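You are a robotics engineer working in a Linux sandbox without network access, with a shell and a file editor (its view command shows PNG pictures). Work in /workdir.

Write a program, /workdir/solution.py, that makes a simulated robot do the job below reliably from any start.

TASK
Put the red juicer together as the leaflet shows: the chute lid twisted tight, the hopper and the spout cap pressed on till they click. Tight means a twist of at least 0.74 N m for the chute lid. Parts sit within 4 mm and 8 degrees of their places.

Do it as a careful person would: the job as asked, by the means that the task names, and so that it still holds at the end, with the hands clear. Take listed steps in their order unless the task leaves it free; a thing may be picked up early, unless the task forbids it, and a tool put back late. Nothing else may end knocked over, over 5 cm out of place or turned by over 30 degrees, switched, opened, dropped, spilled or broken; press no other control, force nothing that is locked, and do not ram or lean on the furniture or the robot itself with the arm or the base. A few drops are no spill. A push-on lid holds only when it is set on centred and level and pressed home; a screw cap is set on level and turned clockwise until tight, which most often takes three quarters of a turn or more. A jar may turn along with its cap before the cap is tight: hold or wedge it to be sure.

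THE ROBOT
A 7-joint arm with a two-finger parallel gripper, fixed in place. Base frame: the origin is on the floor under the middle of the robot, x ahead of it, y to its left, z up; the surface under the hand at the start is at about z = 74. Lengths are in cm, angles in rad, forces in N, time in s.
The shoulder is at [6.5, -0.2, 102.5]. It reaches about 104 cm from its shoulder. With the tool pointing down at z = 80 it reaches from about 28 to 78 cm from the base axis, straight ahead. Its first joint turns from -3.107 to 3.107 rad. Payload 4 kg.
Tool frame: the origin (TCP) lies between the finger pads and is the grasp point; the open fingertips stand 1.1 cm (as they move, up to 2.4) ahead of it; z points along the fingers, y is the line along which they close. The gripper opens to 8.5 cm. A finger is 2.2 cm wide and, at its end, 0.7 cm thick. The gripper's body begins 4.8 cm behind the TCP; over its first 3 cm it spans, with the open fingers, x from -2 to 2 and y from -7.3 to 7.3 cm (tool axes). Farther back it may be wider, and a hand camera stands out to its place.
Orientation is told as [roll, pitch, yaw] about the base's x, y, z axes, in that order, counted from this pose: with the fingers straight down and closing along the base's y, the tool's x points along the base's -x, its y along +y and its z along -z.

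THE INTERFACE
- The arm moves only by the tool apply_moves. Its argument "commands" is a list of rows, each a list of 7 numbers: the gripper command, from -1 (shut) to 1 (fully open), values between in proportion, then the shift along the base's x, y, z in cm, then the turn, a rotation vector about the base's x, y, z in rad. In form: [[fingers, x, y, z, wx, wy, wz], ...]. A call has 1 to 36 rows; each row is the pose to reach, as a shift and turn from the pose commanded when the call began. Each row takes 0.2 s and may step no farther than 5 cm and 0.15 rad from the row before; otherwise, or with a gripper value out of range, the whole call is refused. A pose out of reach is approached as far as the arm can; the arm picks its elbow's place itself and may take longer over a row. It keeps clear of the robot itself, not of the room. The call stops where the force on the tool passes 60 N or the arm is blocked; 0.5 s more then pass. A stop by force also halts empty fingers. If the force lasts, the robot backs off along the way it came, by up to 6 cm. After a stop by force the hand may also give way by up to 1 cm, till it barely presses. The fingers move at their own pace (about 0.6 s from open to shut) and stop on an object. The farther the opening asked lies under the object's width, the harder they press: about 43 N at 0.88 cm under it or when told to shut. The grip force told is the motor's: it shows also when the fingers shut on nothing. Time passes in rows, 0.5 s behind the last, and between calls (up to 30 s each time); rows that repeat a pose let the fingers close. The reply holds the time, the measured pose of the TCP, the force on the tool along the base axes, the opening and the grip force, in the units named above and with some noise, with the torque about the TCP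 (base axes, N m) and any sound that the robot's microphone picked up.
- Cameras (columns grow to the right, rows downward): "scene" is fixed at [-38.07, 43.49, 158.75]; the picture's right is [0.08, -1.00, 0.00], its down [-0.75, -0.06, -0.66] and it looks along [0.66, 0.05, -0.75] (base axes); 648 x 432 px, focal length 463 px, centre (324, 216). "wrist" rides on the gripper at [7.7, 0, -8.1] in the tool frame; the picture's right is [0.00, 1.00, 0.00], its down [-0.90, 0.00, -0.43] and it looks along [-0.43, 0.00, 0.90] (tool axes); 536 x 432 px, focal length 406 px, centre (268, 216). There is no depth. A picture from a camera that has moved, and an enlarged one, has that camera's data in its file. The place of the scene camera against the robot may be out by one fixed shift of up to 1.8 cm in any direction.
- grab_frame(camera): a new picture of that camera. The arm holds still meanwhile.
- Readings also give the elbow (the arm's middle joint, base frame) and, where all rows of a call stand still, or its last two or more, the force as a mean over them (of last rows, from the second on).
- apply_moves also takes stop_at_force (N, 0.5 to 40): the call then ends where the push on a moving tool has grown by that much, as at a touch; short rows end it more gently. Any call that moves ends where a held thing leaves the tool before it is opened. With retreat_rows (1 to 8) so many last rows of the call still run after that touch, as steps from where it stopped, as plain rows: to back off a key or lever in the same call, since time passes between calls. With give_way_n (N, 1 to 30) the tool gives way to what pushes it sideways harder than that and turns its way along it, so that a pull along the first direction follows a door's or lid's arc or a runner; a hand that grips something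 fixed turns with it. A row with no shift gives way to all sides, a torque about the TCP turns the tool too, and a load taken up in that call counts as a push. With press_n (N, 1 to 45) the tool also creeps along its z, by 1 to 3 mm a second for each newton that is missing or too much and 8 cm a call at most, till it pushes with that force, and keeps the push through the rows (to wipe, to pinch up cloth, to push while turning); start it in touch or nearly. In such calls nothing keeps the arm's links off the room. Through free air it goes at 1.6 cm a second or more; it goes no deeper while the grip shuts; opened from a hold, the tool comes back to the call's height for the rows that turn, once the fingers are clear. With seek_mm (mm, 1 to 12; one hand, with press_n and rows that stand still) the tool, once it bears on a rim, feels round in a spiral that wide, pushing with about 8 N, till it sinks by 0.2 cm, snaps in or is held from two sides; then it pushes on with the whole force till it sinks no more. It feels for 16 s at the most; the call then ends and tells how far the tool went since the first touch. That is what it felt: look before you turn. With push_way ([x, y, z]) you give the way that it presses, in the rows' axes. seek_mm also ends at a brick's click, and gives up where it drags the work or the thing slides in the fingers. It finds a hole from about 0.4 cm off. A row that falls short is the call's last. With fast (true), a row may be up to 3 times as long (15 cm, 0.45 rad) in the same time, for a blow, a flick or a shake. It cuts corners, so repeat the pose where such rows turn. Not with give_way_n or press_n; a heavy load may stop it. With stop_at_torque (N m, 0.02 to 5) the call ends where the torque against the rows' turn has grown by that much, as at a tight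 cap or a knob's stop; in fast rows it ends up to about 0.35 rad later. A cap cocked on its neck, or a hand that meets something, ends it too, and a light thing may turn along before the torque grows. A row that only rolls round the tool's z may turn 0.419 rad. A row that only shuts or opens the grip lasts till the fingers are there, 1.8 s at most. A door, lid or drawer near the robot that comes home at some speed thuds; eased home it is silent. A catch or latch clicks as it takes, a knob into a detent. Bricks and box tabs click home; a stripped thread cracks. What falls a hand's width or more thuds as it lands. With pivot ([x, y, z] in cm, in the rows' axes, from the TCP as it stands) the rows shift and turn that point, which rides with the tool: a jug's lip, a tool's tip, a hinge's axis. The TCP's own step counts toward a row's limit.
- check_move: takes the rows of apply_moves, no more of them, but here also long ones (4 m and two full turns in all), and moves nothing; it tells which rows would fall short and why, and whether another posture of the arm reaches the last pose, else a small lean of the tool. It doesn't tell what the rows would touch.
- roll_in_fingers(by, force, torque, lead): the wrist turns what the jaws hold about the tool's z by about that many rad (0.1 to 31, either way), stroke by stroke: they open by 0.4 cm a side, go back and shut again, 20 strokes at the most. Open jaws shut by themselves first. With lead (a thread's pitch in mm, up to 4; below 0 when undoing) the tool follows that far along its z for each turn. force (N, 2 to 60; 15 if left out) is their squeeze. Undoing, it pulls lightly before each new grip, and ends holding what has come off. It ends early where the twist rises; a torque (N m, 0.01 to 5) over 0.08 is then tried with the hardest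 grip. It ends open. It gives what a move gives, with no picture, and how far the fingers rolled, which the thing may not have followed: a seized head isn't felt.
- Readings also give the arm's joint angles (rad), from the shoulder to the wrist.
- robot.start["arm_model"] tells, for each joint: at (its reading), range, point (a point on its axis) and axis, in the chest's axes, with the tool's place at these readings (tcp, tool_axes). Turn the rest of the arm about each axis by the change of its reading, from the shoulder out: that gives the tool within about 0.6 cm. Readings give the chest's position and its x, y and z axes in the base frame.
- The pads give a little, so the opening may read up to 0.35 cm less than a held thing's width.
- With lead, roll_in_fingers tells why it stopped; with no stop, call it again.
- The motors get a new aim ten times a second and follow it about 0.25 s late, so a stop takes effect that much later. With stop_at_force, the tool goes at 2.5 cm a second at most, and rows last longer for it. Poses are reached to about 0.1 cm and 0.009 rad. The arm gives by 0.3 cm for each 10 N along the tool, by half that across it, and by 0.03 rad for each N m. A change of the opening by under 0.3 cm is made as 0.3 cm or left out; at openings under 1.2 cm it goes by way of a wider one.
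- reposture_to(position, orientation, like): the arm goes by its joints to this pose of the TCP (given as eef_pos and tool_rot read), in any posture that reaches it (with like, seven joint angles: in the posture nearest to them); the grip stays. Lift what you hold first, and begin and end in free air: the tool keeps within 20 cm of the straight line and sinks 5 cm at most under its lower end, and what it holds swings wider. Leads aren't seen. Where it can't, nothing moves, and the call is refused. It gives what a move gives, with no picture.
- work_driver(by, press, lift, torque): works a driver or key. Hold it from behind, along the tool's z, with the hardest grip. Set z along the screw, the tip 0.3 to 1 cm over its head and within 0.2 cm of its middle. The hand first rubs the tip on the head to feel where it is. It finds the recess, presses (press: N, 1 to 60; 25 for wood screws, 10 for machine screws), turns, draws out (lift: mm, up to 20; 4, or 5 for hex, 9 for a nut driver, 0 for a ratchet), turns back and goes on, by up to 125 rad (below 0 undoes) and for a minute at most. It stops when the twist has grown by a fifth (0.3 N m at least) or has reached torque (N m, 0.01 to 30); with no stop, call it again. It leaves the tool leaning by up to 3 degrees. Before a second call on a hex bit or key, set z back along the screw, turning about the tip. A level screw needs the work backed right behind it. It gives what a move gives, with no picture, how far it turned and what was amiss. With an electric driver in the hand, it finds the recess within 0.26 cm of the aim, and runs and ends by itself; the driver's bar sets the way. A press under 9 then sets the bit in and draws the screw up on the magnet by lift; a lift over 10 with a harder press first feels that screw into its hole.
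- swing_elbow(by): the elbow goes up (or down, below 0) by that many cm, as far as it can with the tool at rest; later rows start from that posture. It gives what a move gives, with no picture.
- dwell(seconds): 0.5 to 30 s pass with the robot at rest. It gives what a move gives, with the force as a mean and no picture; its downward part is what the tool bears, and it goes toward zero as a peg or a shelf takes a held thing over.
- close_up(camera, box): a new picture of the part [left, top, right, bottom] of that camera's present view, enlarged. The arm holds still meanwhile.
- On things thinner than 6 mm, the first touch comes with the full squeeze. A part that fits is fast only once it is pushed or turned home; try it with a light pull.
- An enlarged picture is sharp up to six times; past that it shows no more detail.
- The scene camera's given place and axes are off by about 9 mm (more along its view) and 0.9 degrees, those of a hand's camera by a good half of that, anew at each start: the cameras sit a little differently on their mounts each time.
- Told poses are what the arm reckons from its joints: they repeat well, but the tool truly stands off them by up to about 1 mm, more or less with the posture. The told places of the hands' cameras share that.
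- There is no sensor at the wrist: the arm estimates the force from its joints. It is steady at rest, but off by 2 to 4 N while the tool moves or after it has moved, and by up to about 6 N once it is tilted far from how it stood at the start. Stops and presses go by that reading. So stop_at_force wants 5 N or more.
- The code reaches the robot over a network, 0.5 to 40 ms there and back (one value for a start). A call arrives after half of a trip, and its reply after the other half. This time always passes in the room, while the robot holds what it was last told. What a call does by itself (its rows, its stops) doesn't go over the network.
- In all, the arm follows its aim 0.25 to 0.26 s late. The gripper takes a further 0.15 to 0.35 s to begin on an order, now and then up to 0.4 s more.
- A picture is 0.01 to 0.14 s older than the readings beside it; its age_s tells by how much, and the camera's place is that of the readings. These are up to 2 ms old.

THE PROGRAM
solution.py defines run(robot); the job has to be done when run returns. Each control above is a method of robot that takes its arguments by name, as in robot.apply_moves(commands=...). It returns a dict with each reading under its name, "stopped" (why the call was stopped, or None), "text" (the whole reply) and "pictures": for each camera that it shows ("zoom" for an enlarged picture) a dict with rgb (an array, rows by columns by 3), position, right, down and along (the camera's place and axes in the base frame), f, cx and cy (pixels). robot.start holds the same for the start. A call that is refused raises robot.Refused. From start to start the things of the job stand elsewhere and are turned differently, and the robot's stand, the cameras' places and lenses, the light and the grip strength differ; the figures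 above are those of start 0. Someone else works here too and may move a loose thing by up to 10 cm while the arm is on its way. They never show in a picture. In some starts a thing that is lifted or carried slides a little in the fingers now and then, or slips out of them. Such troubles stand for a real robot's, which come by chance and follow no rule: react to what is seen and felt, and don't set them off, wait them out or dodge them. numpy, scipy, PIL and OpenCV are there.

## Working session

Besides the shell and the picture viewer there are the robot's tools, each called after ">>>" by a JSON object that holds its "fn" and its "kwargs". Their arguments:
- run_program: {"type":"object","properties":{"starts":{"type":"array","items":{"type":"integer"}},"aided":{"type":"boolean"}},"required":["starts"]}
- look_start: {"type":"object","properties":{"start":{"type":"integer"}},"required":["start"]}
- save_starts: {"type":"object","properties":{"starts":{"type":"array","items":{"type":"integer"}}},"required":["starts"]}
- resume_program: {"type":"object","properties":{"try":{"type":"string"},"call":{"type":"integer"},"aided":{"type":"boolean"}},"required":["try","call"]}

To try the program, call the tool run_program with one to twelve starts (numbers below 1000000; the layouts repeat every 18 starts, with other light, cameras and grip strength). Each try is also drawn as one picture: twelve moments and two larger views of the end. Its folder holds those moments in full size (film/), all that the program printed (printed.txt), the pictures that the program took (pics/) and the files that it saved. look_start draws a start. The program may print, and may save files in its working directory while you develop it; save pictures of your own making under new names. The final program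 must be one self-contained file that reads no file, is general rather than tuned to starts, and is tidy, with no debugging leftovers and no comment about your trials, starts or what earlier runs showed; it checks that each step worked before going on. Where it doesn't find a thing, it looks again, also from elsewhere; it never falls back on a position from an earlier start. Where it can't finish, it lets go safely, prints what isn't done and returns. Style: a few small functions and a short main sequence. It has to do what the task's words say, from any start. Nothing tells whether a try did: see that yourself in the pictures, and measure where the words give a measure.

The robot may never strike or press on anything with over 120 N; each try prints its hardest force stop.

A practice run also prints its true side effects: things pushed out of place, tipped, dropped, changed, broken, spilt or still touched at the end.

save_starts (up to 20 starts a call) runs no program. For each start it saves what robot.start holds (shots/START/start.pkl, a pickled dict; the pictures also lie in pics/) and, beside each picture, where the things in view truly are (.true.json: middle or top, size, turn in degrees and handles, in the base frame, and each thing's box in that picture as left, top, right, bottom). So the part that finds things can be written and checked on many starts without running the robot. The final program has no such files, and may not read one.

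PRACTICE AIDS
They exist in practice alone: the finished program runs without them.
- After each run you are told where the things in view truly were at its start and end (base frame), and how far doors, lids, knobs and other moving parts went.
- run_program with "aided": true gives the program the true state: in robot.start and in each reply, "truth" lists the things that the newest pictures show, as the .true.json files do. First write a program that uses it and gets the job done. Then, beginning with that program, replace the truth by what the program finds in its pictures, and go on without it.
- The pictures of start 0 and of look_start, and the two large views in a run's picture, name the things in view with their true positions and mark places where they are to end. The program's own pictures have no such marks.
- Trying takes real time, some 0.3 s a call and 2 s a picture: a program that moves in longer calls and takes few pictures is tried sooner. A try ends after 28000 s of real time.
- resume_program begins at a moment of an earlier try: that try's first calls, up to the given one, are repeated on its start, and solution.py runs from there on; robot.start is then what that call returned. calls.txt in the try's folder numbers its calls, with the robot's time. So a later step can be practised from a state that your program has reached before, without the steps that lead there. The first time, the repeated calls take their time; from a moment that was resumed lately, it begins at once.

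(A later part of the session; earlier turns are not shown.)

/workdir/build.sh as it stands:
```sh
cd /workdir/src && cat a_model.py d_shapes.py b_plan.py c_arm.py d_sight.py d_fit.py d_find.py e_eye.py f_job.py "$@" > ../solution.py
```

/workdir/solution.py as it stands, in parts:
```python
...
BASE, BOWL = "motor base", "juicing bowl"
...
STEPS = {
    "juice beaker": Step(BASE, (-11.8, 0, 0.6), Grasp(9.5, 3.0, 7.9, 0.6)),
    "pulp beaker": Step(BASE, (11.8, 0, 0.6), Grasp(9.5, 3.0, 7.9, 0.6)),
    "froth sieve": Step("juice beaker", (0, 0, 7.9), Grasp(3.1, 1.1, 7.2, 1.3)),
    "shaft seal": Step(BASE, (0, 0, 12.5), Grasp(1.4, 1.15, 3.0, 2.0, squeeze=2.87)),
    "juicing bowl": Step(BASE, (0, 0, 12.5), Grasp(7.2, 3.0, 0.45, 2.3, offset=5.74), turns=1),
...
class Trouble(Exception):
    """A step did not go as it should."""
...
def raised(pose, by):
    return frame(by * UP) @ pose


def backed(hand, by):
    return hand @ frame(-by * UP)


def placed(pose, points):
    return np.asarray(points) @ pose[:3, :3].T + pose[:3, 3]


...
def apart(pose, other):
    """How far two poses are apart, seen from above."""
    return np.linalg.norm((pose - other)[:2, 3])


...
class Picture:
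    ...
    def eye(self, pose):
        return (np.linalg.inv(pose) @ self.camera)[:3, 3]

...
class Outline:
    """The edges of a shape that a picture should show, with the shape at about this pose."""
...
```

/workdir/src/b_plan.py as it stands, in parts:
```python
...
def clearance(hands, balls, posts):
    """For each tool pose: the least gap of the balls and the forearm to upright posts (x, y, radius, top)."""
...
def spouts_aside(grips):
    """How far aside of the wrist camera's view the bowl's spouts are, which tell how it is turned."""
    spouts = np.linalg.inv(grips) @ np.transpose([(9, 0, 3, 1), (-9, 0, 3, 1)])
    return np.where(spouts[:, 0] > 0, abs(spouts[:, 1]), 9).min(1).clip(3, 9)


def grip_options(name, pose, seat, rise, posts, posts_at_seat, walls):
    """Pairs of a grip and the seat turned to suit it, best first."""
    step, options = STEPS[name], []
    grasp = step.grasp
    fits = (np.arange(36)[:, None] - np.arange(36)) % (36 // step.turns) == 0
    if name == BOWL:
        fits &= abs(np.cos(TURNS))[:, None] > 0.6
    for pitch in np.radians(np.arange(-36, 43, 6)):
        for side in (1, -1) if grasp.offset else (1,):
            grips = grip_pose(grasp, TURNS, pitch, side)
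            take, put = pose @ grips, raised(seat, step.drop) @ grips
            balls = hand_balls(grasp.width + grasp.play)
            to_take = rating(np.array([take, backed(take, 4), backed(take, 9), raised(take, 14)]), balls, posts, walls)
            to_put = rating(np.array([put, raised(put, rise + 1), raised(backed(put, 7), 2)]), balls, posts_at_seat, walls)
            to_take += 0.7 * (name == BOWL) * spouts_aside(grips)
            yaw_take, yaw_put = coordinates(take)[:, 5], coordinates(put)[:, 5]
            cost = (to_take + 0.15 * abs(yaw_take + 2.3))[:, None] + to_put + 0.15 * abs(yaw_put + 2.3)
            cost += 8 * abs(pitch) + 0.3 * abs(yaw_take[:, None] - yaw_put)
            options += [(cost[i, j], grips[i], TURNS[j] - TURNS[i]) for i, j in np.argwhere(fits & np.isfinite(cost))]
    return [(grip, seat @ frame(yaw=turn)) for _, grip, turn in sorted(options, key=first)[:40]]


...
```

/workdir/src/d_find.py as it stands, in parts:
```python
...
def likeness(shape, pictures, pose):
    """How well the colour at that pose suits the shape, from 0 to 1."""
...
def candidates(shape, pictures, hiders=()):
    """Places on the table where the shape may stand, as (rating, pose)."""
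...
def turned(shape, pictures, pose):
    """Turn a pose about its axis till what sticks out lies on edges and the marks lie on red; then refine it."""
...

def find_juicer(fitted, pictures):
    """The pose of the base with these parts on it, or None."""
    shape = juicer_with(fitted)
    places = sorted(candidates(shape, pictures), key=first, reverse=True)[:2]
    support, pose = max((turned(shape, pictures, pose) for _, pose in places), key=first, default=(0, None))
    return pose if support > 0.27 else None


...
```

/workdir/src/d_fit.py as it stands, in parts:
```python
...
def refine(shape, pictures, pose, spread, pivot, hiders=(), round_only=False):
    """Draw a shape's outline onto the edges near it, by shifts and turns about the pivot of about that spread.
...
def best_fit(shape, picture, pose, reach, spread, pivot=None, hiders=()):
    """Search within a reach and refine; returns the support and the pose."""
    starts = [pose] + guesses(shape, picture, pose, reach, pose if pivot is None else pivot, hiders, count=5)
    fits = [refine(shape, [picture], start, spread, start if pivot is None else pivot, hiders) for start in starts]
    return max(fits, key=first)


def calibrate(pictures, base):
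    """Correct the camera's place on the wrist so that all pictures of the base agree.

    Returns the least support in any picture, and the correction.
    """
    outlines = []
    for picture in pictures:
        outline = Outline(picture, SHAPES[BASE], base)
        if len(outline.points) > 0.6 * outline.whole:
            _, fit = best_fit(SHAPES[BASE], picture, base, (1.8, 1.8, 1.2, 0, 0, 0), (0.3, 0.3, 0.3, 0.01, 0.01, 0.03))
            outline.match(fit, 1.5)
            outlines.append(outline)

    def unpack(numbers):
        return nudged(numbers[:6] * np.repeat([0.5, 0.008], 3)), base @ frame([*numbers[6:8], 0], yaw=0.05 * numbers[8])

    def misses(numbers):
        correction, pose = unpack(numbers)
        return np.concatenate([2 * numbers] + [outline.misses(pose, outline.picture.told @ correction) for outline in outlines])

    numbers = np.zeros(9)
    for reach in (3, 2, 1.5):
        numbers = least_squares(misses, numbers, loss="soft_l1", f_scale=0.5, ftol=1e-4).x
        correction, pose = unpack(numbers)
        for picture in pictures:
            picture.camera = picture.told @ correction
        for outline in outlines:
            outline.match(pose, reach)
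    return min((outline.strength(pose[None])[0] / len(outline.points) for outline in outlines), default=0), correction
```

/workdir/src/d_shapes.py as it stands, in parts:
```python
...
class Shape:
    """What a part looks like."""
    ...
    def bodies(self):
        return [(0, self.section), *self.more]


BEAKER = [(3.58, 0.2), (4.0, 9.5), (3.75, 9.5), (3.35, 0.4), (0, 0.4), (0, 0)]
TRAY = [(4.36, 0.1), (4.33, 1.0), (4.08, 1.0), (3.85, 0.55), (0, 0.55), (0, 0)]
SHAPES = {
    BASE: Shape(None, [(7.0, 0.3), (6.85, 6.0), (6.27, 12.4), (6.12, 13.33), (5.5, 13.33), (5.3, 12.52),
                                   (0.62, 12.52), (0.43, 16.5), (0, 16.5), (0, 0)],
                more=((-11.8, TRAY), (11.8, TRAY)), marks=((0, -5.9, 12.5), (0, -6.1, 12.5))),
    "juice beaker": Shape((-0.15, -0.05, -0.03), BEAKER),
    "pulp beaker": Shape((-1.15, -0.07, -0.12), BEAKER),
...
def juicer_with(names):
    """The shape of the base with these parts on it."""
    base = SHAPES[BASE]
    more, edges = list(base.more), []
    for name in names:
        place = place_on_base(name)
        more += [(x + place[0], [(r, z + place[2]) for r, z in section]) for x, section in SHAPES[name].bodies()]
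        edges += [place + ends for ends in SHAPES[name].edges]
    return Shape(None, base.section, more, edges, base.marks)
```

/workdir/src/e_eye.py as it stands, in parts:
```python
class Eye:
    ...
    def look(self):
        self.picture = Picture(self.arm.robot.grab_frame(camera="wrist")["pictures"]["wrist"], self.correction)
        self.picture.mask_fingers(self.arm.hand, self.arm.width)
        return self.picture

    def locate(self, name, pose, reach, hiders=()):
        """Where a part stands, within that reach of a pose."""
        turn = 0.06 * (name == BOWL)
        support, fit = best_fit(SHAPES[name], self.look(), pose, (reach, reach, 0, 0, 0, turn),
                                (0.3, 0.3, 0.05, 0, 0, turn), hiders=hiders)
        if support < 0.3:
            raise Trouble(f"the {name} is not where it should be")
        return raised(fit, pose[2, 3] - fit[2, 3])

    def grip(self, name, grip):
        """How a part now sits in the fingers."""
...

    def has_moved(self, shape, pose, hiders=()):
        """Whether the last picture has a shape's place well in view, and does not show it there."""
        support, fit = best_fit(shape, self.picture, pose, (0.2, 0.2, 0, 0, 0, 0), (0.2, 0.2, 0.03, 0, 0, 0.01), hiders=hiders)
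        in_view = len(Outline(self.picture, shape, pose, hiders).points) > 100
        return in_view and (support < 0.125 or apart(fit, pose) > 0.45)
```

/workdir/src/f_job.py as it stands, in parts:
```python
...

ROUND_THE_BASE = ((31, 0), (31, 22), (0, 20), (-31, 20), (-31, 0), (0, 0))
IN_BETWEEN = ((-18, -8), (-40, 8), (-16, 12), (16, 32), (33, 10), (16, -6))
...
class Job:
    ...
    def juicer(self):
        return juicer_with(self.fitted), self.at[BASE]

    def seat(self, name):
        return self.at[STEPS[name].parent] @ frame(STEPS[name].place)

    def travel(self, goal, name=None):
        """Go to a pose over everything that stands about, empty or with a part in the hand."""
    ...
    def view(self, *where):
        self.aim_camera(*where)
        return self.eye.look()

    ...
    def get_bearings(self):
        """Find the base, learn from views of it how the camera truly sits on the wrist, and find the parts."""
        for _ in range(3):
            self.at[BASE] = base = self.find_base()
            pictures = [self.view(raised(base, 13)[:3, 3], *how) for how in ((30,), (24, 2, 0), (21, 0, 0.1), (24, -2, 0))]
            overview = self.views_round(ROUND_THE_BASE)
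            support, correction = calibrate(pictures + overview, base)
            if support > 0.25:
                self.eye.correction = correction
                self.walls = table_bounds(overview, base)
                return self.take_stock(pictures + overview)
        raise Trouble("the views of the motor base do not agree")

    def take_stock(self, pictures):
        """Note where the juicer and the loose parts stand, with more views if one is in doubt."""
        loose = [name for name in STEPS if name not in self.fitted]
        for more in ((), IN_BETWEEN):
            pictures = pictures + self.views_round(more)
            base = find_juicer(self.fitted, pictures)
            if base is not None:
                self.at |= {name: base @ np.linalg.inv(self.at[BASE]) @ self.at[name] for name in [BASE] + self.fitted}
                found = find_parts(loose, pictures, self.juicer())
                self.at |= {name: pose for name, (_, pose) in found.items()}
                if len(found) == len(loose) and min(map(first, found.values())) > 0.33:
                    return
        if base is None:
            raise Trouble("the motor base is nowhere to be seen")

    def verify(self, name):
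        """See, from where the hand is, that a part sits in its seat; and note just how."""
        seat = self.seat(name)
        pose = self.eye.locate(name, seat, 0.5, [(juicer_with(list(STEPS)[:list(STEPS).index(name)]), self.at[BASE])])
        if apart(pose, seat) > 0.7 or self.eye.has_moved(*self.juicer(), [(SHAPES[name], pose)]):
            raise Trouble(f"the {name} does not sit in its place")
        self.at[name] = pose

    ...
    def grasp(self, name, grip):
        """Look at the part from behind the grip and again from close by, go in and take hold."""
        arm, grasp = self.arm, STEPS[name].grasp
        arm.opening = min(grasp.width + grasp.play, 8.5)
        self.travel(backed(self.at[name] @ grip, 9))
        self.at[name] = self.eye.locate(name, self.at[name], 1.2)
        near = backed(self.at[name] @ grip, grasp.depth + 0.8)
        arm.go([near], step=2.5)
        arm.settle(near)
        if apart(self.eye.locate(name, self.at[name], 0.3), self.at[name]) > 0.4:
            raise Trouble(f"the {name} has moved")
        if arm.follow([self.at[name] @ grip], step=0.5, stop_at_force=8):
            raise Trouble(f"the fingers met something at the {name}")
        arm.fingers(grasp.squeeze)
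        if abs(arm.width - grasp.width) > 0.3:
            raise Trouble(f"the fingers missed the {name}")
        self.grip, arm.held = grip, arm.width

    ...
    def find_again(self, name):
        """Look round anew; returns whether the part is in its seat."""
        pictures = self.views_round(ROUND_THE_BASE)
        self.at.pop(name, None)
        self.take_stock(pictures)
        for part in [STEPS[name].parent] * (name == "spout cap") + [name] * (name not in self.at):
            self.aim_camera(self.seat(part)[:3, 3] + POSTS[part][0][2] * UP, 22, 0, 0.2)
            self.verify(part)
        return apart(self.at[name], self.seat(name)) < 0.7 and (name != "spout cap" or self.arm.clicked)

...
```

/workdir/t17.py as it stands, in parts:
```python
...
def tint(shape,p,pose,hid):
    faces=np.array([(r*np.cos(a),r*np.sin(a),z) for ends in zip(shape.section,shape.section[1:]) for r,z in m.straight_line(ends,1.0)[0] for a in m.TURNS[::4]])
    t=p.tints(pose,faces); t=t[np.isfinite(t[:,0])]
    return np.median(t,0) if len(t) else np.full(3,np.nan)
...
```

```bash
cd /workdir && mkdir -p old/src_ctx5 && cp src/* old/src_ctx5/ && python - <<'E'
import re
def sub(f,a,b):
    s=open('src/'+f).read(); assert s.count(a)==1,(f,a,s.count(a)); open('src/'+f,'w').write(s.replace(a,b))
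# marks
sub('d_shapes.py',"return Shape(None, base.section, more, edges, base.marks)","return Shape(None, base.section, more, edges, () if BOWL in names else base.marks)")
sub('d_shapes.py',"""    BASE: Shape(None, [(7.0, 0.3), (6.85, 6.0), (6.27, 12.4), (6.12, 13.33), (5.5, 13.33), (5.3, 12.52),
                                   (0.62,""","""    BASE: Shape(None, [(7.0, 0.3), (6.85, 6.0), (6.27, 12.4), (6.12, 13.33), (5.5, 13.33), (5.3, 12.52),
                       (0.62,""")
sub('d_shapes.py',"""        return [(0, self.section), *self.more]
""","""        return [(0, self.section), *self.more]

    def is_grey(self):
        return max(np.abs(self.tint[1:])) < 0.16
""")
# known pose as a hypothesis
sub('d_find.py','''def find_juicer(fitted, pictures):
    """The pose of the base with these parts on it, or None."""
    shape = juicer_with(fitted)
    places = sorted(candidates(shape, pictures), key=first, reverse=True)[:2]
    support, pose = max((turned(shape, pictures, pose) for _, pose in places), key=first, default=(0, None))
''','''def find_juicer(fitted, pictures, last_seen=()):
    """The pose of the base with these parts on it, or None."""
    shape = juicer_with(fitted)
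    fits = [turned(shape, pictures, pose) for _, pose in sorted(candidates(shape, pictures), key=first)[-2:]]
    fits += [refine(shape, pictures, pose, (0.3, 0.3, 0, 0, 0, 0.03), pose) for pose in last_seen]
    support, pose = max(fits, key=first, default=(0, None))
''')
sub('f_job.py',"base = find_juicer(self.fitted, pictures)","base = find_juicer(self.fitted, pictures, [self.at[BASE]])")
# calibration views
sub('f_job.py',"""            pictures = [self.view(raised(base, 13)[:3, 3], *how) for how in ((30,), (24, 2, 0), (21, 0, 0.1), (24, -2, 0))]
""","""            pictures = [self.view(placed(base, (x, 0, 13)), *how) for x, *how in CLOSE_VIEWS]
""")
sub('f_job.py',"ROUND_THE_BASE = (","CLOSE_VIEWS = ((-10, 30), (10, 30), (0, 24, 2, 0), (0, 21, 0, 0.1), (0, 24, -2, 0))  # beside it, distance, turn, pitch\nROUND_THE_BASE = (")
sub('d_fit.py',"> 0.6 * outline.whole","> 0.5 * outline.whole")
# line of sight
sub('b_plan.py','''def grip_options(''','''def view_blocked(takes, posts):
    """How deep something stands in the wrist camera's view of a grip, from behind that grip."""
    sight = np.linspace((8, 0, -8, 1), (2, 0, 5, 1), 6)
    return (-clearance(backed(takes, 9), sight, posts)).clip(0, 2)


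def grip_options(''')
sub('b_plan.py',"to_take += 0.7 * (name == BOWL) * spouts_aside(grips)","to_take += view_blocked(take, posts) + 0.7 * (name == BOWL) * spouts_aside(grips)")
# eye
sub('e_eye.py','''    def locate(self, name, pose, reach, hiders=()):
        """Where a part stands, within that reach of a pose."""
        turn = 0.06 * (name == BOWL)
        support, fit = best_fit(SHAPES[name], self.look(), pose, (reach, reach, 0, 0, 0, turn),
                                (0.3, 0.3, 0.05, 0, 0, turn), hiders=hiders)
        if support < 0.3:
            raise Trouble(f"the {name} is not where it should be")
''','''    def locate(self, name, pose, reach, hiders, in_doubt=False):
        """Where a part stands, within that reach of a pose. In doubt its colour has to agree, too."""
        shape, turn = SHAPES[name], 0.06 * (name == BOWL)
        support, fit = best_fit(shape, self.look(), pose, (reach, reach, 0, 0, 0, turn), (0.3, 0.3, 0.05, 0, 0, turn), hiders=hiders)
        if support < 0.3 or in_doubt and support * likeness(shape, [self.picture], fit) < (0.34 if shape.is_grey() else 0.15):
            raise Trouble(f"the {name} is not where it should be")
''')
sub('e_eye.py','''    def has_moved(self, shape, pose, hiders=()):
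        """Whether the last picture has a shape's place well in view, and does not show it there."""
        support, fit = best_fit(shape, self.picture, pose, (0.2, 0.2, 0, 0, 0, 0), (0.2, 0.2, 0.03, 0, 0, 0.01), hiders=hiders)
        in_view = len(Outline(self.picture, shape, pose, hiders).points) > 100
        return in_view and (support < 0.125 or apart(fit, pose) > 0.45)
''','''    def has_moved(self, shape, pose, hiders, by=0.45):
        """Whether the last picture has a shape's place well in view, and does not show it there."""
        outline = Outline(self.picture, shape, pose, hiders)
        if len(outline.points) < 30 + 0.12 * outline.whole:
            return False
        support, fit = best_fit(shape, self.picture, pose, (0.2, 0.2, 0, 0, 0, 0), (0.2, 0.2, 0.03, 0, 0, 0.01), hiders=hiders)
        return support < 0.125 or apart(fit, pose) > by
''')
sub('f_job.py','''    def seat(self, name):''','''    def things(self, *but):
        """The shapes and poses of the juicer so far and of the loose parts, by name."""
        loose = {name: (SHAPES[name], pose) for name, pose in self.at.items() if name not in self.fitted}
        return {name: thing for name, thing in (loose | {BASE: self.juicer()}).items() if name not in but}

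    def seat(self, name):''')
sub('f_job.py','''    def verify(self, name):''','''    def check_neighbours(self, name):
        """See in the last picture that the things round a part are still where they were."""
        for other, thing in self.things(name).items():
            if self.eye.has_moved(*thing, self.things(other).values(), by=1.0):
                if other != BASE:
                    del self.at[other]
                raise Trouble(f"the {other} has moved")

    def verify(self, name, in_doubt=False):''')
sub('f_job.py','''        seat = self.seat(name)
        pose = self.eye.locate(name, seat, 0.5, [(juicer_with(list(STEPS)[:list(STEPS).index(name)]), self.at[BASE])])
''','''        seat, under = self.seat(name), juicer_with(list(STEPS)[:list(STEPS).index(name)])
        pose = self.eye.locate(name, seat, 0.5, [(under, self.at[BASE])], in_doubt)
''')
sub('f_job.py','''        arm, grasp = self.arm, STEPS[name].grasp
        arm.opening = min(grasp.width + grasp.play, 8.5)
        self.travel(backed(self.at[name] @ grip, 9))
        self.at[name] = self.eye.locate(name, self.at[name], 1.2)
''','''        arm, grasp, others = self.arm, STEPS[name].grasp, self.things(name).values()
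        arm.opening = min(grasp.width + grasp.play, 8.5)
        self.travel(backed(self.at[name] @ grip, 9))
        self.at[name] = self.eye.locate(name, self.at[name], 1.2, others)
        self.check_neighbours(name)
''')
sub('f_job.py',"self.eye.locate(name, self.at[name], 0.3)","self.eye.locate(name, self.at[name], 0.3, others)")
sub('f_job.py',"            self.verify(part)\n","            self.verify(part, in_doubt=part == name)\n")
E
sh build.sh dbg.py; python -c "import ast;ast.parse(open('solution.py').read())"; cat t_plan.py | head -50
```

```text
import sys,time
from tools import truth, pickle
exec(open('src/a_model.py').read()); exec(open('src/b_plan.py').read())
def world(j):
    at={}
    for jj in (j,j+18):
      for n,t in truth(jj).items():
        if n in POSTS:
            p=frame([*t['centre'][:2],74],yaw=np.radians(t['yaw']))
            at[n]=p@frame([0,0.25,0]) if n=='juicing bowl' else p
    return at
def posts(at,but=()):
    return np.array([(*placed(p,[x,0,0])[:2],r,p[2,3]+h) for n,p in at.items() if n not in but for x,r,h in POSTS[n]])
if __name__=='__main__':
  for j in map(int,sys.argv[1:]):
    at=world(j); B=at[BASE]
    xm=max(placed(np.linalg.inv(B),p[:3,3])[0]+POSTS[n][0][1] for n,p in at.items())
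    walls=np.array([(*placed(B,[max(47,xm+3)+3,y,0])[:2],3,200) for y in range(-15,50,3)])
    hand=frame(B[:3,3]+[0,0,35],yaw=-2.3)@FINGERS_DOWN; out=[]; t0=time.time()
    for n,s in STEPS.items():
        if n not in at: out.append(n+' MISSING'); at[n]=at[s.parent]@frame(s.place); continue
        seat=at[s.parent]@frame(s.place); P=posts(at,[n]); co=np.hypot(*(P[:,:2]-seat[:2,3]).T)<0.6
        rise=P[co,3].max()+1.6-seat[2,3]
        ops=grip_options(n,at[n],seat,rise,P,P[~co],walls)
        for k,(g,st) in enumerate(ops):
            r1=route(hand,backed(at[n]@g,9),hand_balls(s.grasp.width+s.grasp.play),posts(at),walls)
            r2=r1 and route(raised(at[n]@g,2),raised(st@g,rise),laden_balls(n,g),P,walls)
            if r2: break
        else: out.append(f'{n} FAIL {len(ops)}'); at[n]=seat; continue
        c=coordinates(at[n]@g); b=hand_balls(s.grasp.width+s.grasp.play)
        out.append('%s k%d p%d c%.1f/%.1f w%.1f'%(n.split()[0][:4]+n.split()[1][:2],k,np.degrees(c[4]),min(9,clearance(at[n]@g,b,P)),min(9,clearance(raised(st@g,s.drop),b,P[~co])),min(9,clearance(np.array(r1+r2),b,walls).min())))
        at[n]=st; hand=raised(backed(st@g,7),2+s.drop)
    print(j,'%.0fs'%(time.time()-t0),' | '.join(out))
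```

>>> {"fn": "run_program", "kwargs": {"starts": [38,55,56,59,60,61,62,63,64,65,66,67], "aided": true}}

```text
start 38: the program ran to its end; ended at 749 s after 456 calls; force stops 0; side effects: none; picture: runs/025_start38/film.png
truly, at the start (base frame, cm): motor base middle [35.0, 42.4, 82.2], turned -47.0 degrees; juice beaker middle [40.5, 69.2, 78.8], turned -110.0 degrees; pulp beaker middle [53.2, 53.9, 78.8], turned 137.0 degrees; froth sieve middle [58.6, 37.9, 75.5], turned -47.0 degrees; shaft seal middle [54.8, 30.3, 74.7], turned 23.0 degrees; juicing bowl middle [6.0, 69.3, 77.6], turned -118.0 degrees; wiper cage middle [15.8, 56.4, 76.5], turned -44.0 degrees; cone strainer middle [26.0, 67.1, 76.8], turned 43.0 degrees; screw auger middle [80.7, 35.3, 78.4], turned 35.0 degrees; food pusher middle [58.3, 11.7, 79.6], turned 128.0 degrees; spout cap middle [43.5, 55.0, 75.0], turned -72.0 degrees; chute lid middle [72.2, 47.7, 79.6], turned 81.0 degrees; feed hopper middle [49.9, 20.3, 76.2], turned 44.0 degrees
truly, at the end (base frame, cm): motor base middle [36.6, 37.6, 82.2], turned -51.0 degrees; juice beaker middle [29.2, 46.7, 79.4], turned 177.0 degrees; pulp beaker middle [44.1, 28.5, 79.4], turned 154.0 degrees; froth sieve middle [29.2, 46.6, 84.1], turned -49.0 degrees; juicing bowl middle [36.5, 37.4, 90.1], turned -51.0 degrees; food pusher middle [36.6, 37.5, 102.7], turned 130.0 degrees; spout cap middle [30.1, 45.6, 90.6], turned -69.0 degrees; chute lid middle [36.7, 37.5, 98.1], turned -5.0 degrees; feed hopper middle [36.7, 37.5, 104.7], turned 43.0 degrees
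truly, parts that move: green tray right inner wall turns from 90 (shut) to 0 (open) degrees: -0 at the start, -0 to -0 on the way, -0 at the end; green tray right wall top turns from 90 (shut) to 0 (open) degrees: -0 at the start, -0 to -0 on the way, -0 at the end; green tray right outer wall turns from 90 (shut) to 0 (open) degrees: 0 at the start, 0 to 0 on the way, 0 at the end
   MOVED motor base [35.0, 42.4, 82.2] -> [36.6, 37.6, 82.2] -51.0 0 at juice beaker 39
Trying again: the motor base has moved.
Trying again: the spout cap did not click.
Trying again: the chute lid does not sit right in the fingers.
The juicer is put together.

start 55: the program ran to its end; ended at 629 s after 424 calls; force stops 0; side effects: none; picture: runs/025_start55/film.png
truly, at the start (base frame, cm): motor base middle [26.4, 46.9, 82.2], turned -46.0 degrees; juice beaker middle [29.3, 65.8, 78.8], turned 81.0 degrees; pulp beaker middle [43.7, 59.2, 78.8], turned 58.0 degrees; froth sieve middle [48.9, 37.0, 75.5], turned -53.0 degrees; shaft seal middle [48.5, 10.8, 74.7], turned -133.0 degrees; juicing bowl middle [0.0, 75.2, 77.6], turned 46.0 degrees; wiper cage middle [4.0, 58.1, 76.5], turned 38.0 degrees; cone strainer middle [16.4, 71.8, 76.8], turned -16.0 degrees; food pusher middle [44.8, 16.0, 79.6], turned -129.0 degrees; spout cap middle [8.5, 50.0, 75.0], turned 54.0 degrees; chute lid middle [55.1, 23.5, 79.6], turned 43.0 degrees; feed hopper middle [40.4, 27.5, 76.2], turned 42.0 degrees
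truly, at the end (base frame, cm): motor base middle [26.4, 46.9, 82.2], turned -46.0 degrees; juice beaker middle [18.2, 55.3, 79.4], turned 21.0 degrees; pulp beaker middle [34.7, 38.3, 79.4], turned 107.0 degrees; froth sieve middle [18.2, 55.2, 84.1], turned -42.0 degrees; juicing bowl middle [26.3, 46.6, 90.1], turned -45.0 degrees; food pusher middle [26.4, 46.7, 102.7], turned -125.0 degrees; spout cap middle [19.2, 54.2, 90.6], turned 37.0 degrees; chute lid middle [26.5, 46.8, 98.1], turned -42.0 degrees; feed hopper middle [26.5, 46.8, 104.7], turned 36.0 degrees
truly, parts that move: green tray right inner wall turns from 90 (shut) to 0 (open) degrees: -0 at the start, -0 to -0 on the way, -0 at the end; green tray right wall top turns from 90 (shut) to 0 (open) degrees: -0 at the start, -0 to -0 on the way, -0 at the end; green tray right outer wall turns from 90 (shut) to 0 (open) degrees: 0 at the start, 0 to 0 on the way, 0 at the end; green tray right front ear turns from 90 (shut) to 0 (open) degrees: -0 at the start, -0 to -0 on the way, -0 at the end; green tray right back ear turns from 90 (shut) to 0 (open) degrees: 0 at the start, 0 to 0 on the way, 0 at the end
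Trying again: the juicing bowl does not go into its seat.
The juicer is put together.

start 56: the program ran to its end; ended at 549 s after 350 calls; force stops 0; side effects: none; picture: runs/025_start56/film.png
truly, at the start (base frame, cm): motor base middle [35.0, 42.4, 82.2], turned -47.0 degrees; juice beaker middle [40.5, 69.2, 78.8], turned -110.0 degrees; pulp beaker middle [53.2, 53.9, 78.8], turned 137.0 degrees; froth sieve middle [58.6, 38.0, 75.5], turned -47.0 degrees; shaft seal middle [54.8, 30.3, 74.7], turned 23.0 degrees; juicing bowl middle [6.0, 69.3, 77.6], turned -118.0 degrees; wiper cage middle [15.8, 56.4, 76.5], turned -44.0 degrees; cone strainer middle [26.0, 67.1, 76.8], turned 43.0 degrees; screw auger middle [80.7, 35.4, 78.4], turned 35.0 degrees; food pusher middle [58.3, 11.7, 79.6], turned 128.0 degrees; spout cap middle [43.5, 55.0, 75.0], turned -72.0 degrees; chute lid middle [72.2, 47.7, 79.6], turned 81.0 degrees; feed hopper middle [49.9, 20.3, 76.2], turned 44.0 degrees
truly, at the end (base frame, cm): motor base middle [35.0, 42.4, 82.2], turned -48.0 degrees; juice beaker middle [27.0, 51.2, 79.4], turned -180.0 degrees; pulp beaker middle [42.9, 33.7, 79.4], turned 163.0 degrees; froth sieve middle [27.0, 51.1, 84.1], turned -46.0 degrees; juicing bowl middle [34.7, 42.2, 90.1], turned -47.0 degrees; food pusher middle [34.8, 42.4, 102.7], turned 129.0 degrees; spout cap middle [27.8, 50.0, 90.6], turned -50.0 degrees; chute lid middle [34.9, 42.4, 98.1], turned -14.0 degrees; feed hopper middle [34.9, 42.4, 104.7], turned 44.0 degrees
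truly, parts that move: green tray right inner wall turns from 90 (shut) to 0 (open) degrees: -0 at the start, -0 to -0 on the way, -0 at the end; green tray right wall top turns from 90 (shut) to 0 (open) degrees: -0 at the start, -0 to -0 on the way, -0 at the end; green tray right outer wall turns from 90 (shut) to 0 (open) degrees: 0 at the start, 0 to 0 on the way, 0 at the end
Trying again: the fingers missed the shaft seal.
The juicer is put together.

start 59: the program ran to its end; ended at 563 s after 368 calls; force stops 0; side effects: none; picture: runs/025_start59/film.png
truly, at the start (base frame, cm): motor base middle [36.6, 36.3, 82.2], turned -45.0 degrees; juice beaker middle [37.9, 53.6, 78.8], turned -133.0 degrees; pulp beaker middle [64.0, 38.4, 78.8], turned 43.0 degrees; froth sieve middle [58.1, 25.3, 75.5], turned -40.0 degrees; shaft seal middle [61.5, 1.0, 74.7], turned 99.0 degrees; juicing bowl middle [12.0, 64.4, 77.6], turned 45.0 degrees; wiper cage middle [16.7, 49.8, 76.5], turned -47.0 degrees; cone strainer middle [31.5, 63.5, 76.8], turned 20.0 degrees; screw auger middle [48.1, 47.5, 78.4], turned -32.0 degrees; food pusher middle [63.0, 10.9, 79.6], turned -78.0 degrees; spout cap middle [24.1, 34.9, 75.0], turned 26.0 degrees; chute lid middle [79.7, 32.0, 79.6], turned 89.0 degrees; feed hopper middle [48.6, 16.1, 76.2], turned 43.0 degrees
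truly, at the end (base frame, cm): motor base middle [39.5, 33.8, 82.2], turned -45.0 degrees; juice beaker middle [31.2, 42.1, 79.4], turned -131.0 degrees; pulp beaker middle [48.0, 25.4, 79.4], turned 92.0 degrees; froth sieve middle [31.1, 42.2, 84.1], turned -47.0 degrees; juicing bowl middle [39.4, 33.5, 90.1], turned -44.0 degrees; food pusher middle [39.5, 33.6, 102.7], turned -79.0 degrees; spout cap middle [32.1, 40.9, 90.6], turned -33.0 degrees; chute lid middle [39.5, 33.7, 98.1], turned 11.0 degrees; feed hopper middle [39.5, 33.7, 104.7], turned 41.0 degrees
truly, parts that move: green tray right inner wall turns from 90 (shut) to 0 (open) degrees: -0 at the start, -0 to -0 on the way, -0 at the end; green tray right wall top turns from 90 (shut) to 0 (open) degrees: -0 at the start, -0 to -0 on the way, -0 at the end; green tray right outer wall turns from 90 (shut) to 0 (open) degrees: 0 at the start, 0 to 0 on the way, 0 at the end
   MOVED motor base [36.6, 36.3, 82.2] -> [39.4, 33.8, 82.2] -45.0 0 at juice beaker 45
Trying again: the motor base has moved.
The juicer is put together.

start 60: the program ran to its end; ended at 553 s after 338 calls; force stops 0; side effects: none; picture: runs/025_start60/film.png
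truly, at the start (base frame, cm): motor base middle [36.6, 36.3, 82.2], turned -45.0 degrees; juice beaker middle [41.5, 56.1, 78.8], turned 58.0 degrees; pulp beaker middle [54.7, 47.5, 78.8], turned 86.0 degrees; froth sieve middle [72.0, 39.1, 75.5], turned -148.0 degrees; juicing bowl middle [9.7, 63.8, 77.6], turned 42.0 degrees; wiper cage middle [16.3, 49.4, 76.5], turned 134.0 degrees; cone strainer middle [25.9, 58.7, 76.8], turned -114.0 degrees; screw auger middle [80.8, 26.5, 78.4], turned 96.0 degrees; food pusher middle [58.4, 6.6, 79.6], turned -123.0 degrees; spout cap middle [46.6, 42.4, 75.0], turned 130.0 degrees; chute lid middle [69.3, 14.6, 79.6], turned 38.0 degrees; feed hopper middle [50.2, 13.3, 76.2], turned -55.0 degrees
truly, at the end (base frame, cm): motor base middle [36.6, 36.3, 82.2], turned -45.0 degrees; juice beaker middle [28.3, 44.4, 79.4], turned 58.0 degrees; pulp beaker middle [45.0, 27.9, 79.4], turned 89.0 degrees; froth sieve middle [28.3, 44.4, 84.1], turned -168.0 degrees; juicing bowl middle [36.3, 36.1, 90.1], turned -44.0 degrees; food pusher middle [36.5, 36.1, 102.7], turned -124.0 degrees; spout cap middle [29.0, 43.5, 90.6], turned -174.0 degrees; chute lid middle [36.5, 36.2, 98.1], turned -54.0 degrees; feed hopper middle [36.5, 36.2, 104.7], turned -64.0 degrees
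truly, parts that move: green tray right inner wall turns from 90 (shut) to 0 (open) degrees: -0 at the start, -0 to -0 on the way, -0 at the end; green tray right wall top turns from 90 (shut) to 0 (open) degrees: -0 at the start, -0 to -0 on the way, -0 at the end; green tray right outer wall turns from 90 (shut) to 0 (open) degrees: 0 at the start, 0 to 0 on the way, 0 at the end; green tray right front ear turns from 90 (shut) to 0 (open) degrees: -0 at the start, -0 to -0 on the way, -0 at the end; green tray right back ear turns from 90 (shut) to 0 (open) degrees: 0 at the start, 0 to 0 on the way, 0 at the end
Trying again: the feed hopper is not where it should be.
The juicer is put together.

start 61: the program ran to its end; ended at 646 s after 435 calls; force stops 0; side effects: none; picture: runs/025_start61/film.png
truly, at the start (base frame, cm): motor base middle [22.9, 37.7, 82.2], turned -45.0 degrees; juice beaker middle [55.8, 47.0, 78.8], turned -42.0 degrees; pulp beaker middle [38.7, 41.8, 78.8], turned -72.0 degrees; froth sieve middle [42.5, 55.4, 75.5], turned -126.0 degrees; shaft seal middle [44.2, 11.0, 74.7], turned -98.0 degrees; juicing bowl middle [-0.2, 67.9, 77.6], turned 46.0 degrees; wiper cage middle [6.2, 53.9, 76.5], turned -45.0 degrees; cone strainer middle [17.7, 65.2, 76.8], turned 170.0 degrees; screw auger middle [49.1, 29.6, 78.4], turned 106.0 degrees; food pusher middle [68.1, 26.3, 79.6], turned 113.0 degrees; spout cap middle [27.6, 50.7, 75.0], turned 44.0 degrees; chute lid middle [56.8, 15.2, 79.6], turned 40.0 degrees; feed hopper middle [39.4, 20.1, 76.2], turned 34.0 degrees
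truly, at the end (base frame, cm): motor base middle [22.9, 37.7, 82.2], turned -45.0 degrees; juice beaker middle [14.5, 46.1, 79.4], turned -57.0 degrees; pulp beaker middle [31.2, 29.3, 79.4], turned -75.0 degrees; froth sieve middle [14.7, 46.0, 84.1], turned -128.0 degrees; juicing bowl middle [22.8, 37.5, 90.1], turned -45.0 degrees; food pusher middle [23.1, 37.7, 102.7], turned 110.0 degrees; spout cap middle [15.6, 45.0, 90.6], turned 62.0 degrees; chute lid middle [23.0, 37.6, 98.1], turned -61.0 degrees; feed hopper middle [23.0, 37.6, 104.7], turned 28.0 degrees
truly, parts that move: green tray right inner wall turns from 90 (shut) to 0 (open) degrees: -0 at the start, -0 to -0 on the way, -0 at the end; green tray right wall top turns from 90 (shut) to 0 (open) degrees: -0 at the start, -0 to -0 on the way, -0 at the end; green tray right front ear turns from 90 (shut) to 0 (open) degrees: -0 at the start, -0 to -0 on the way, -0 at the end; green tray right outer wall turns from 90 (shut) to 0 (open) degrees: 0 at the start, 0 to 0 on the way, 0 at the end
Trying again: the chute lid does not go into its seat.
The juicer is put together.

start 62: the program ran to its end; ended at 564 s after 356 calls; force stops 0; side effects: none; picture: runs/025_start62/film.png
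truly, at the start (base frame, cm): motor base middle [38.7, 39.2, 82.2], turned -45.0 degrees; juice beaker middle [47.3, 58.4, 78.8], turned 41.0 degrees; pulp beaker middle [60.4, 49.6, 78.8], turned -64.0 degrees; froth sieve middle [64.5, 29.5, 75.5], turned 7.0 degrees; shaft seal middle [67.7, 5.7, 74.7], turned -97.0 degrees; juicing bowl middle [14.4, 67.5, 77.6], turned 40.0 degrees; wiper cage middle [24.5, 57.9, 76.5], turned -45.0 degrees; cone strainer middle [37.3, 68.7, 76.8], turned -21.0 degrees; screw auger middle [75.7, 42.0, 78.4], turned 15.0 degrees; food pusher middle [61.9, 12.8, 79.6], turned -34.0 degrees; spout cap middle [38.5, 24.7, 75.0], turned -169.0 degrees; chute lid middle [74.7, 15.7, 79.6], turned -45.0 degrees; feed hopper middle [53.0, 19.9, 76.2], turned 45.0 degrees
truly, at the end (base frame, cm): motor base middle [38.7, 39.2, 82.2], turned -45.0 degrees; juice beaker middle [30.2, 47.4, 79.4], turned 7.0 degrees; pulp beaker middle [47.1, 31.0, 79.4], turned -34.0 degrees; froth sieve middle [30.2, 47.4, 84.1], turned 13.0 degrees; juicing bowl middle [38.6, 39.2, 90.1], turned -44.0 degrees; food pusher middle [38.7, 39.3, 102.7], turned -30.0 degrees; spout cap middle [31.3, 46.5, 90.6], turned 169.0 degrees; chute lid middle [38.8, 39.3, 98.1], turned -143.0 degrees; feed hopper middle [38.8, 39.3, 104.7], turned 12.0 degrees
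truly, parts that move: green tray right inner wall turns from 90 (shut) to 0 (open) degrees: -0 at the start, -0 to -0 on the way, -0 at the end; green tray right wall top turns from 90 (shut) to 0 (open) degrees: -0 at the start, -0 to -0 on the way, -0 at the end; green tray right front ear turns from 90 (shut) to 0 (open) degrees: -0 at the start, -0 to -0 on the way, -0 at the end; green tray right outer wall turns from 90 (shut) to 0 (open) degrees: 0 at the start, 0 to 0 on the way, 0 at the end
Trying again: the part has slipped out of the fingers.
The juicer is put together.

start 63: the program ran to its end; ended at 565 s after 352 calls; force stops 0; side effects: none; picture: runs/025_start63/film.png
truly, at the start (base frame, cm): motor base middle [43.6, 36.3, 82.2], turned -45.0 degrees; juice beaker middle [56.0, 47.1, 78.8], turned -168.0 degrees; pulp beaker middle [60.9, 36.3, 78.8], turned -45.0 degrees; froth sieve middle [75.5, 9.5, 75.5], turned 140.0 degrees; shaft seal middle [69.3, 1.4, 74.7], turned 161.0 degrees; juicing bowl middle [20.5, 66.9, 77.6], turned 43.0 degrees; wiper cage middle [22.8, 50.0, 76.5], turned -47.0 degrees; cone strainer middle [38.8, 62.3, 76.8], turned -44.0 degrees; screw auger middle [68.8, 27.2, 78.4], turned 22.0 degrees; food pusher middle [64.1, 6.9, 79.6], turned -77.0 degrees; spout cap middle [44.5, 20.9, 75.0], turned -1.0 degrees; chute lid middle [74.8, 44.4, 79.6], turned 66.0 degrees; feed hopper middle [57.7, 16.0, 76.2], turned 130.0 degrees
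truly, at the end (base frame, cm): motor base middle [43.6, 36.2, 82.2], turned -47.0 degrees; juice beaker middle [35.4, 44.8, 79.4], turned -179.0 degrees; pulp beaker middle [51.7, 27.6, 79.4], turned -44.0 degrees; froth sieve middle [35.4, 44.8, 84.1], turned 138.0 degrees; juicing bowl middle [43.5, 36.0, 90.1], turned -46.0 degrees; food pusher middle [43.8, 36.0, 102.7], turned -78.0 degrees; spout cap middle [36.5, 43.7, 90.6], turned 50.0 degrees; chute lid middle [43.7, 36.1, 98.1], turned -23.0 degrees; feed hopper middle [43.7, 36.1, 104.7], turned 130.0 degrees
truly, parts that move: green tray right inner wall turns from 90 (shut) to 0 (open) degrees: -0 at the start, -0 to -0 on the way, -0 at the end; green tray right wall top turns from 90 (shut) to 0 (open) degrees: -0 at the start, -0 to -0 on the way, -0 at the end; green tray right outer wall turns from 90 (shut) to 0 (open) degrees: 0 at the start, 0 to 0 on the way, 0 at the end; green tray right front ear turns from 90 (shut) to 0 (open) degrees: -0 at the start, -0 to -0 on the way, -0 at the end
Trying again: the part has slipped out of the fingers.
The juicer is put together.

start 64: the program ran to its end; ended at 507 s after 332 calls; force stops 0; side effects: none; picture: runs/025_start64/film.png
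truly, at the start (base frame, cm): motor base middle [40.1, 32.7, 82.2], turned -45.0 degrees; juice beaker middle [43.0, 50.6, 78.8], turned -48.0 degrees; pulp beaker middle [52.0, 39.3, 78.8], turned 50.0 degrees; froth sieve middle [78.1, 22.8, 75.5], turned -13.0 degrees; shaft seal middle [66.5, -1.1, 74.7], turned -52.0 degrees; juicing bowl middle [22.1, 68.8, 77.6], turned -136.0 degrees; wiper cage middle [19.2, 44.9, 76.5], turned -43.0 degrees; cone strainer middle [32.7, 58.0, 76.8], turned -43.0 degrees; screw auger middle [66.3, 41.8, 78.4], turned 128.0 degrees; food pusher middle [59.6, 3.6, 79.6], turned -121.0 degrees; spout cap middle [25.7, 32.9, 75.0], turned -88.0 degrees; chute lid middle [70.3, 9.7, 79.6], turned 39.0 degrees; feed hopper middle [54.5, 14.9, 76.2], turned 44.0 degrees
truly, at the end (base frame, cm): motor base middle [40.1, 32.7, 82.2], turned -45.0 degrees; juice beaker middle [31.8, 41.0, 79.4], turned -42.0 degrees; pulp beaker middle [48.4, 24.3, 79.4], turned 19.0 degrees; froth sieve middle [31.8, 41.1, 84.1], turned -19.0 degrees; juicing bowl middle [40.0, 32.5, 90.1], turned -45.0 degrees; food pusher middle [40.2, 32.6, 102.7], turned -117.0 degrees; spout cap middle [32.8, 39.9, 90.6], turned -57.0 degrees; chute lid middle [40.2, 32.6, 98.1], turned -57.0 degrees; feed hopper middle [40.2, 32.6, 104.7], turned 40.0 degrees
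truly, parts that move: green tray right inner wall turns from 90 (shut) to 0 (open) degrees: -0 at the start, -0 to -0 on the way, -0 at the end; green tray right back ear turns from 90 (shut) to 0 (open) degrees: 0 at the start, 0 to 0 on the way, 0 at the end; green tray right wall top turns from 90 (shut) to 0 (open) degrees: -0 at the start, -0 to -0 on the way, -0 at the end; green tray right outer wall turns from 90 (shut) to 0 (open) degrees: 0 at the start, 0 to 0 on the way, 0 at the end; green tray right front ear turns from 90 (shut) to 0 (open) degrees: -0 at the start, -0 to -0 on the way, -0 at the end
The juicer is put together.

start 65: the program ran to its end; ended at 541 s after 350 calls; force stops 0; side effects: none; picture: runs/025_start65/film.png
truly, at the start (base frame, cm): motor base middle [33.0, 46.9, 82.2], turned -45.0 degrees; juice beaker middle [35.5, 68.2, 78.8], turned 136.0 degrees; pulp beaker middle [45.0, 58.4, 78.8], turned 164.0 degrees; froth sieve middle [56.9, 45.7, 75.5], turned -123.0 degrees; shaft seal middle [53.3, 37.4, 74.7], turned 55.0 degrees; juicing bowl middle [12.2, 80.5, 77.6], turned 46.0 degrees; wiper cage middle [12.0, 60.3, 76.5], turned -39.0 degrees; cone strainer middle [21.7, 69.2, 76.8], turned -42.0 degrees; screw auger middle [78.8, 48.9, 78.4], turned 5.0 degrees; food pusher middle [61.4, 19.6, 79.6], turned -49.0 degrees; spout cap middle [20.8, 45.5, 75.0], turned 65.0 degrees; chute lid middle [69.2, 32.7, 79.6], turned -69.0 degrees; feed hopper middle [48.3, 24.4, 76.2], turned 47.0 degrees
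truly, at the end (base frame, cm): motor base middle [31.6, 52.3, 82.2], turned -47.0 degrees; juice beaker middle [23.6, 61.2, 79.4], turned 63.0 degrees; pulp beaker middle [39.6, 43.7, 79.4], turned -145.0 degrees; froth sieve middle [23.7, 61.1, 84.1], turned -116.0 degrees; juicing bowl middle [31.6, 52.3, 90.1], turned -47.0 degrees; food pusher middle [31.7, 52.4, 102.7], turned -25.0 degrees; spout cap middle [24.6, 60.0, 90.6], turned 29.0 degrees; chute lid middle [31.7, 52.4, 98.1], turned -153.0 degrees; feed hopper middle [31.7, 52.4, 104.7], turned 51.0 degrees
truly, parts that move: green tray right inner wall turns from 90 (shut) to 0 (open) degrees: -0 at the start, -0 to -0 on the way, -0 at the end; green tray right wall top turns from 90 (shut) to 0 (open) degrees: -0 at the start, -0 to -0 on the way, -0 at the end; green tray right outer wall turns from 90 (shut) to 0 (open) degrees: 0 at the start, 0 to 0 on the way, 0 at the end
   MOVED motor base [33.0, 46.9, 82.2] -> [31.6, 52.3, 82.2] -47.0 0 at juice beaker 45
Trying again: the motor base has moved.
The juicer is put together.

start 66: the program ran to its end; ended at 499 s after 325 calls; force stops 0; side effects: none; picture: runs/025_start66/film.png
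truly, at the start (base frame, cm): motor base middle [31.1, 39.4, 82.2], turned -41.0 degrees; juice beaker middle [37.3, 60.9, 78.8], turned 140.0 degrees; pulp beaker middle [54.8, 28.8, 78.8], turned 136.0 degrees; froth sieve middle [60.2, 51.5, 75.5], turned 64.0 degrees; shaft seal middle [58.9, 9.7, 74.7], turned -58.0 degrees; juicing bowl middle [9.8, 72.0, 77.6], turned 45.0 degrees; wiper cage middle [16.5, 59.2, 76.5], turned 40.0 degrees; cone strainer middle [26.3, 67.8, 76.8], turned 51.0 degrees; screw auger middle [45.0, 49.6, 78.4], turned -68.0 degrees; food pusher middle [63.8, 19.6, 79.6], turned 83.0 degrees; spout cap middle [7.8, 54.0, 75.0], turned 144.0 degrees; chute lid middle [71.9, 32.2, 79.6], turned 149.0 degrees; feed hopper middle [45.5, 18.5, 76.2], turned 47.0 degrees
truly, at the end (base frame, cm): motor base middle [31.1, 39.4, 82.2], turned -42.0 degrees; juice beaker middle [22.2, 47.3, 79.4], turned 114.0 degrees; pulp beaker middle [39.8, 31.6, 79.4], turned 129.0 degrees; froth sieve middle [22.1, 47.2, 84.1], turned 13.0 degrees; juicing bowl middle [31.0, 39.3, 90.1], turned -41.0 degrees; food pusher middle [31.1, 39.4, 102.7], turned 81.0 degrees; spout cap middle [23.3, 46.3, 90.6], turned 84.0 degrees; chute lid middle [31.2, 39.4, 98.1], turned 56.0 degrees; feed hopper middle [31.2, 39.4, 104.7], turned 51.0 degrees
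truly, parts that move: green tray right inner wall turns from 90 (shut) to 0 (open) degrees: -0 at the start, -0 to -0 on the way, -0 at the end; green tray right wall top turns from 90 (shut) to 0 (open) degrees: -0 at the start, -0 to -0 on the way, -0 at the end; green tray right front ear turns from 90 (shut) to 0 (open) degrees: -0 at the start, -0 to -0 on the way, -0 at the end; green tray right outer wall turns from 90 (shut) to 0 (open) degrees: 0 at the start, 0 to 0 on the way, 0 at the end
The juicer is put together.

start 67: the program ran to its end; ended at 513 s after 345 calls; force stops 0; side effects: none; picture: runs/025_start67/film.png
truly, at the start (base frame, cm): motor base middle [48.3, 14.4, 82.2], turned -89.0 degrees; juice beaker middle [62.8, 24.8, 78.8], turned 127.0 degrees; pulp beaker middle [62.5, 3.6, 78.8], turned -96.0 degrees; froth sieve middle [79.9, -10.1, 75.5], turned 79.0 degrees; shaft seal middle [66.7, -12.4, 74.7], turned -58.0 degrees; juicing bowl middle [54.0, 52.1, 77.6], turned 0.0 degrees; wiper cage middle [46.3, 38.5, 76.5], turned -94.0 degrees; cone strainer middle [74.1, 39.8, 76.8], turned -56.0 degrees; screw auger middle [77.2, 1.8, 78.4], turned 137.0 degrees; food pusher middle [57.0, -10.6, 79.6], turned 83.0 degrees; spout cap middle [58.5, 16.3, 75.0], turned 93.0 degrees; chute lid middle [56.8, -23.1, 79.6], turned 173.0 degrees; feed hopper middle [46.0, -8.8, 76.2], turned -1.0 degrees
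truly, at the end (base frame, cm): motor base middle [48.3, 14.4, 82.2], turned -89.0 degrees; juice beaker middle [48.1, 26.1, 79.4], turned 129.0 degrees; pulp beaker middle [48.5, 2.4, 79.4], turned -91.0 degrees; froth sieve middle [48.0, 26.1, 84.1], turned 44.0 degrees; juicing bowl middle [48.1, 14.3, 90.1], turned -89.0 degrees; food pusher middle [48.3, 14.2, 102.7], turned 89.0 degrees; spout cap middle [48.1, 24.7, 90.6], turned 145.0 degrees; chute lid middle [48.3, 14.3, 98.1], turned 85.0 degrees; feed hopper middle [48.3, 14.3, 104.7], turned -6.0 degrees
truly, parts that move: green tray right inner wall turns from 90 (shut) to 0 (open) degrees: -0 at the start, -0 to -0 on the way, -0 at the end; green tray right wall top turns from 90 (shut) to 0 (open) degrees: -0 at the start, -0 to -0 on the way, -0 at the end; green tray right front ear turns from 90 (shut) to 0 (open) degrees: -0 at the start, -0 to -0 on the way, -0 at the end; green tray right outer wall turns from 90 (shut) to 0 (open) degrees: 0 at the start, 0 to 0 on the way, 0 at the end
The juicer is put together.
```

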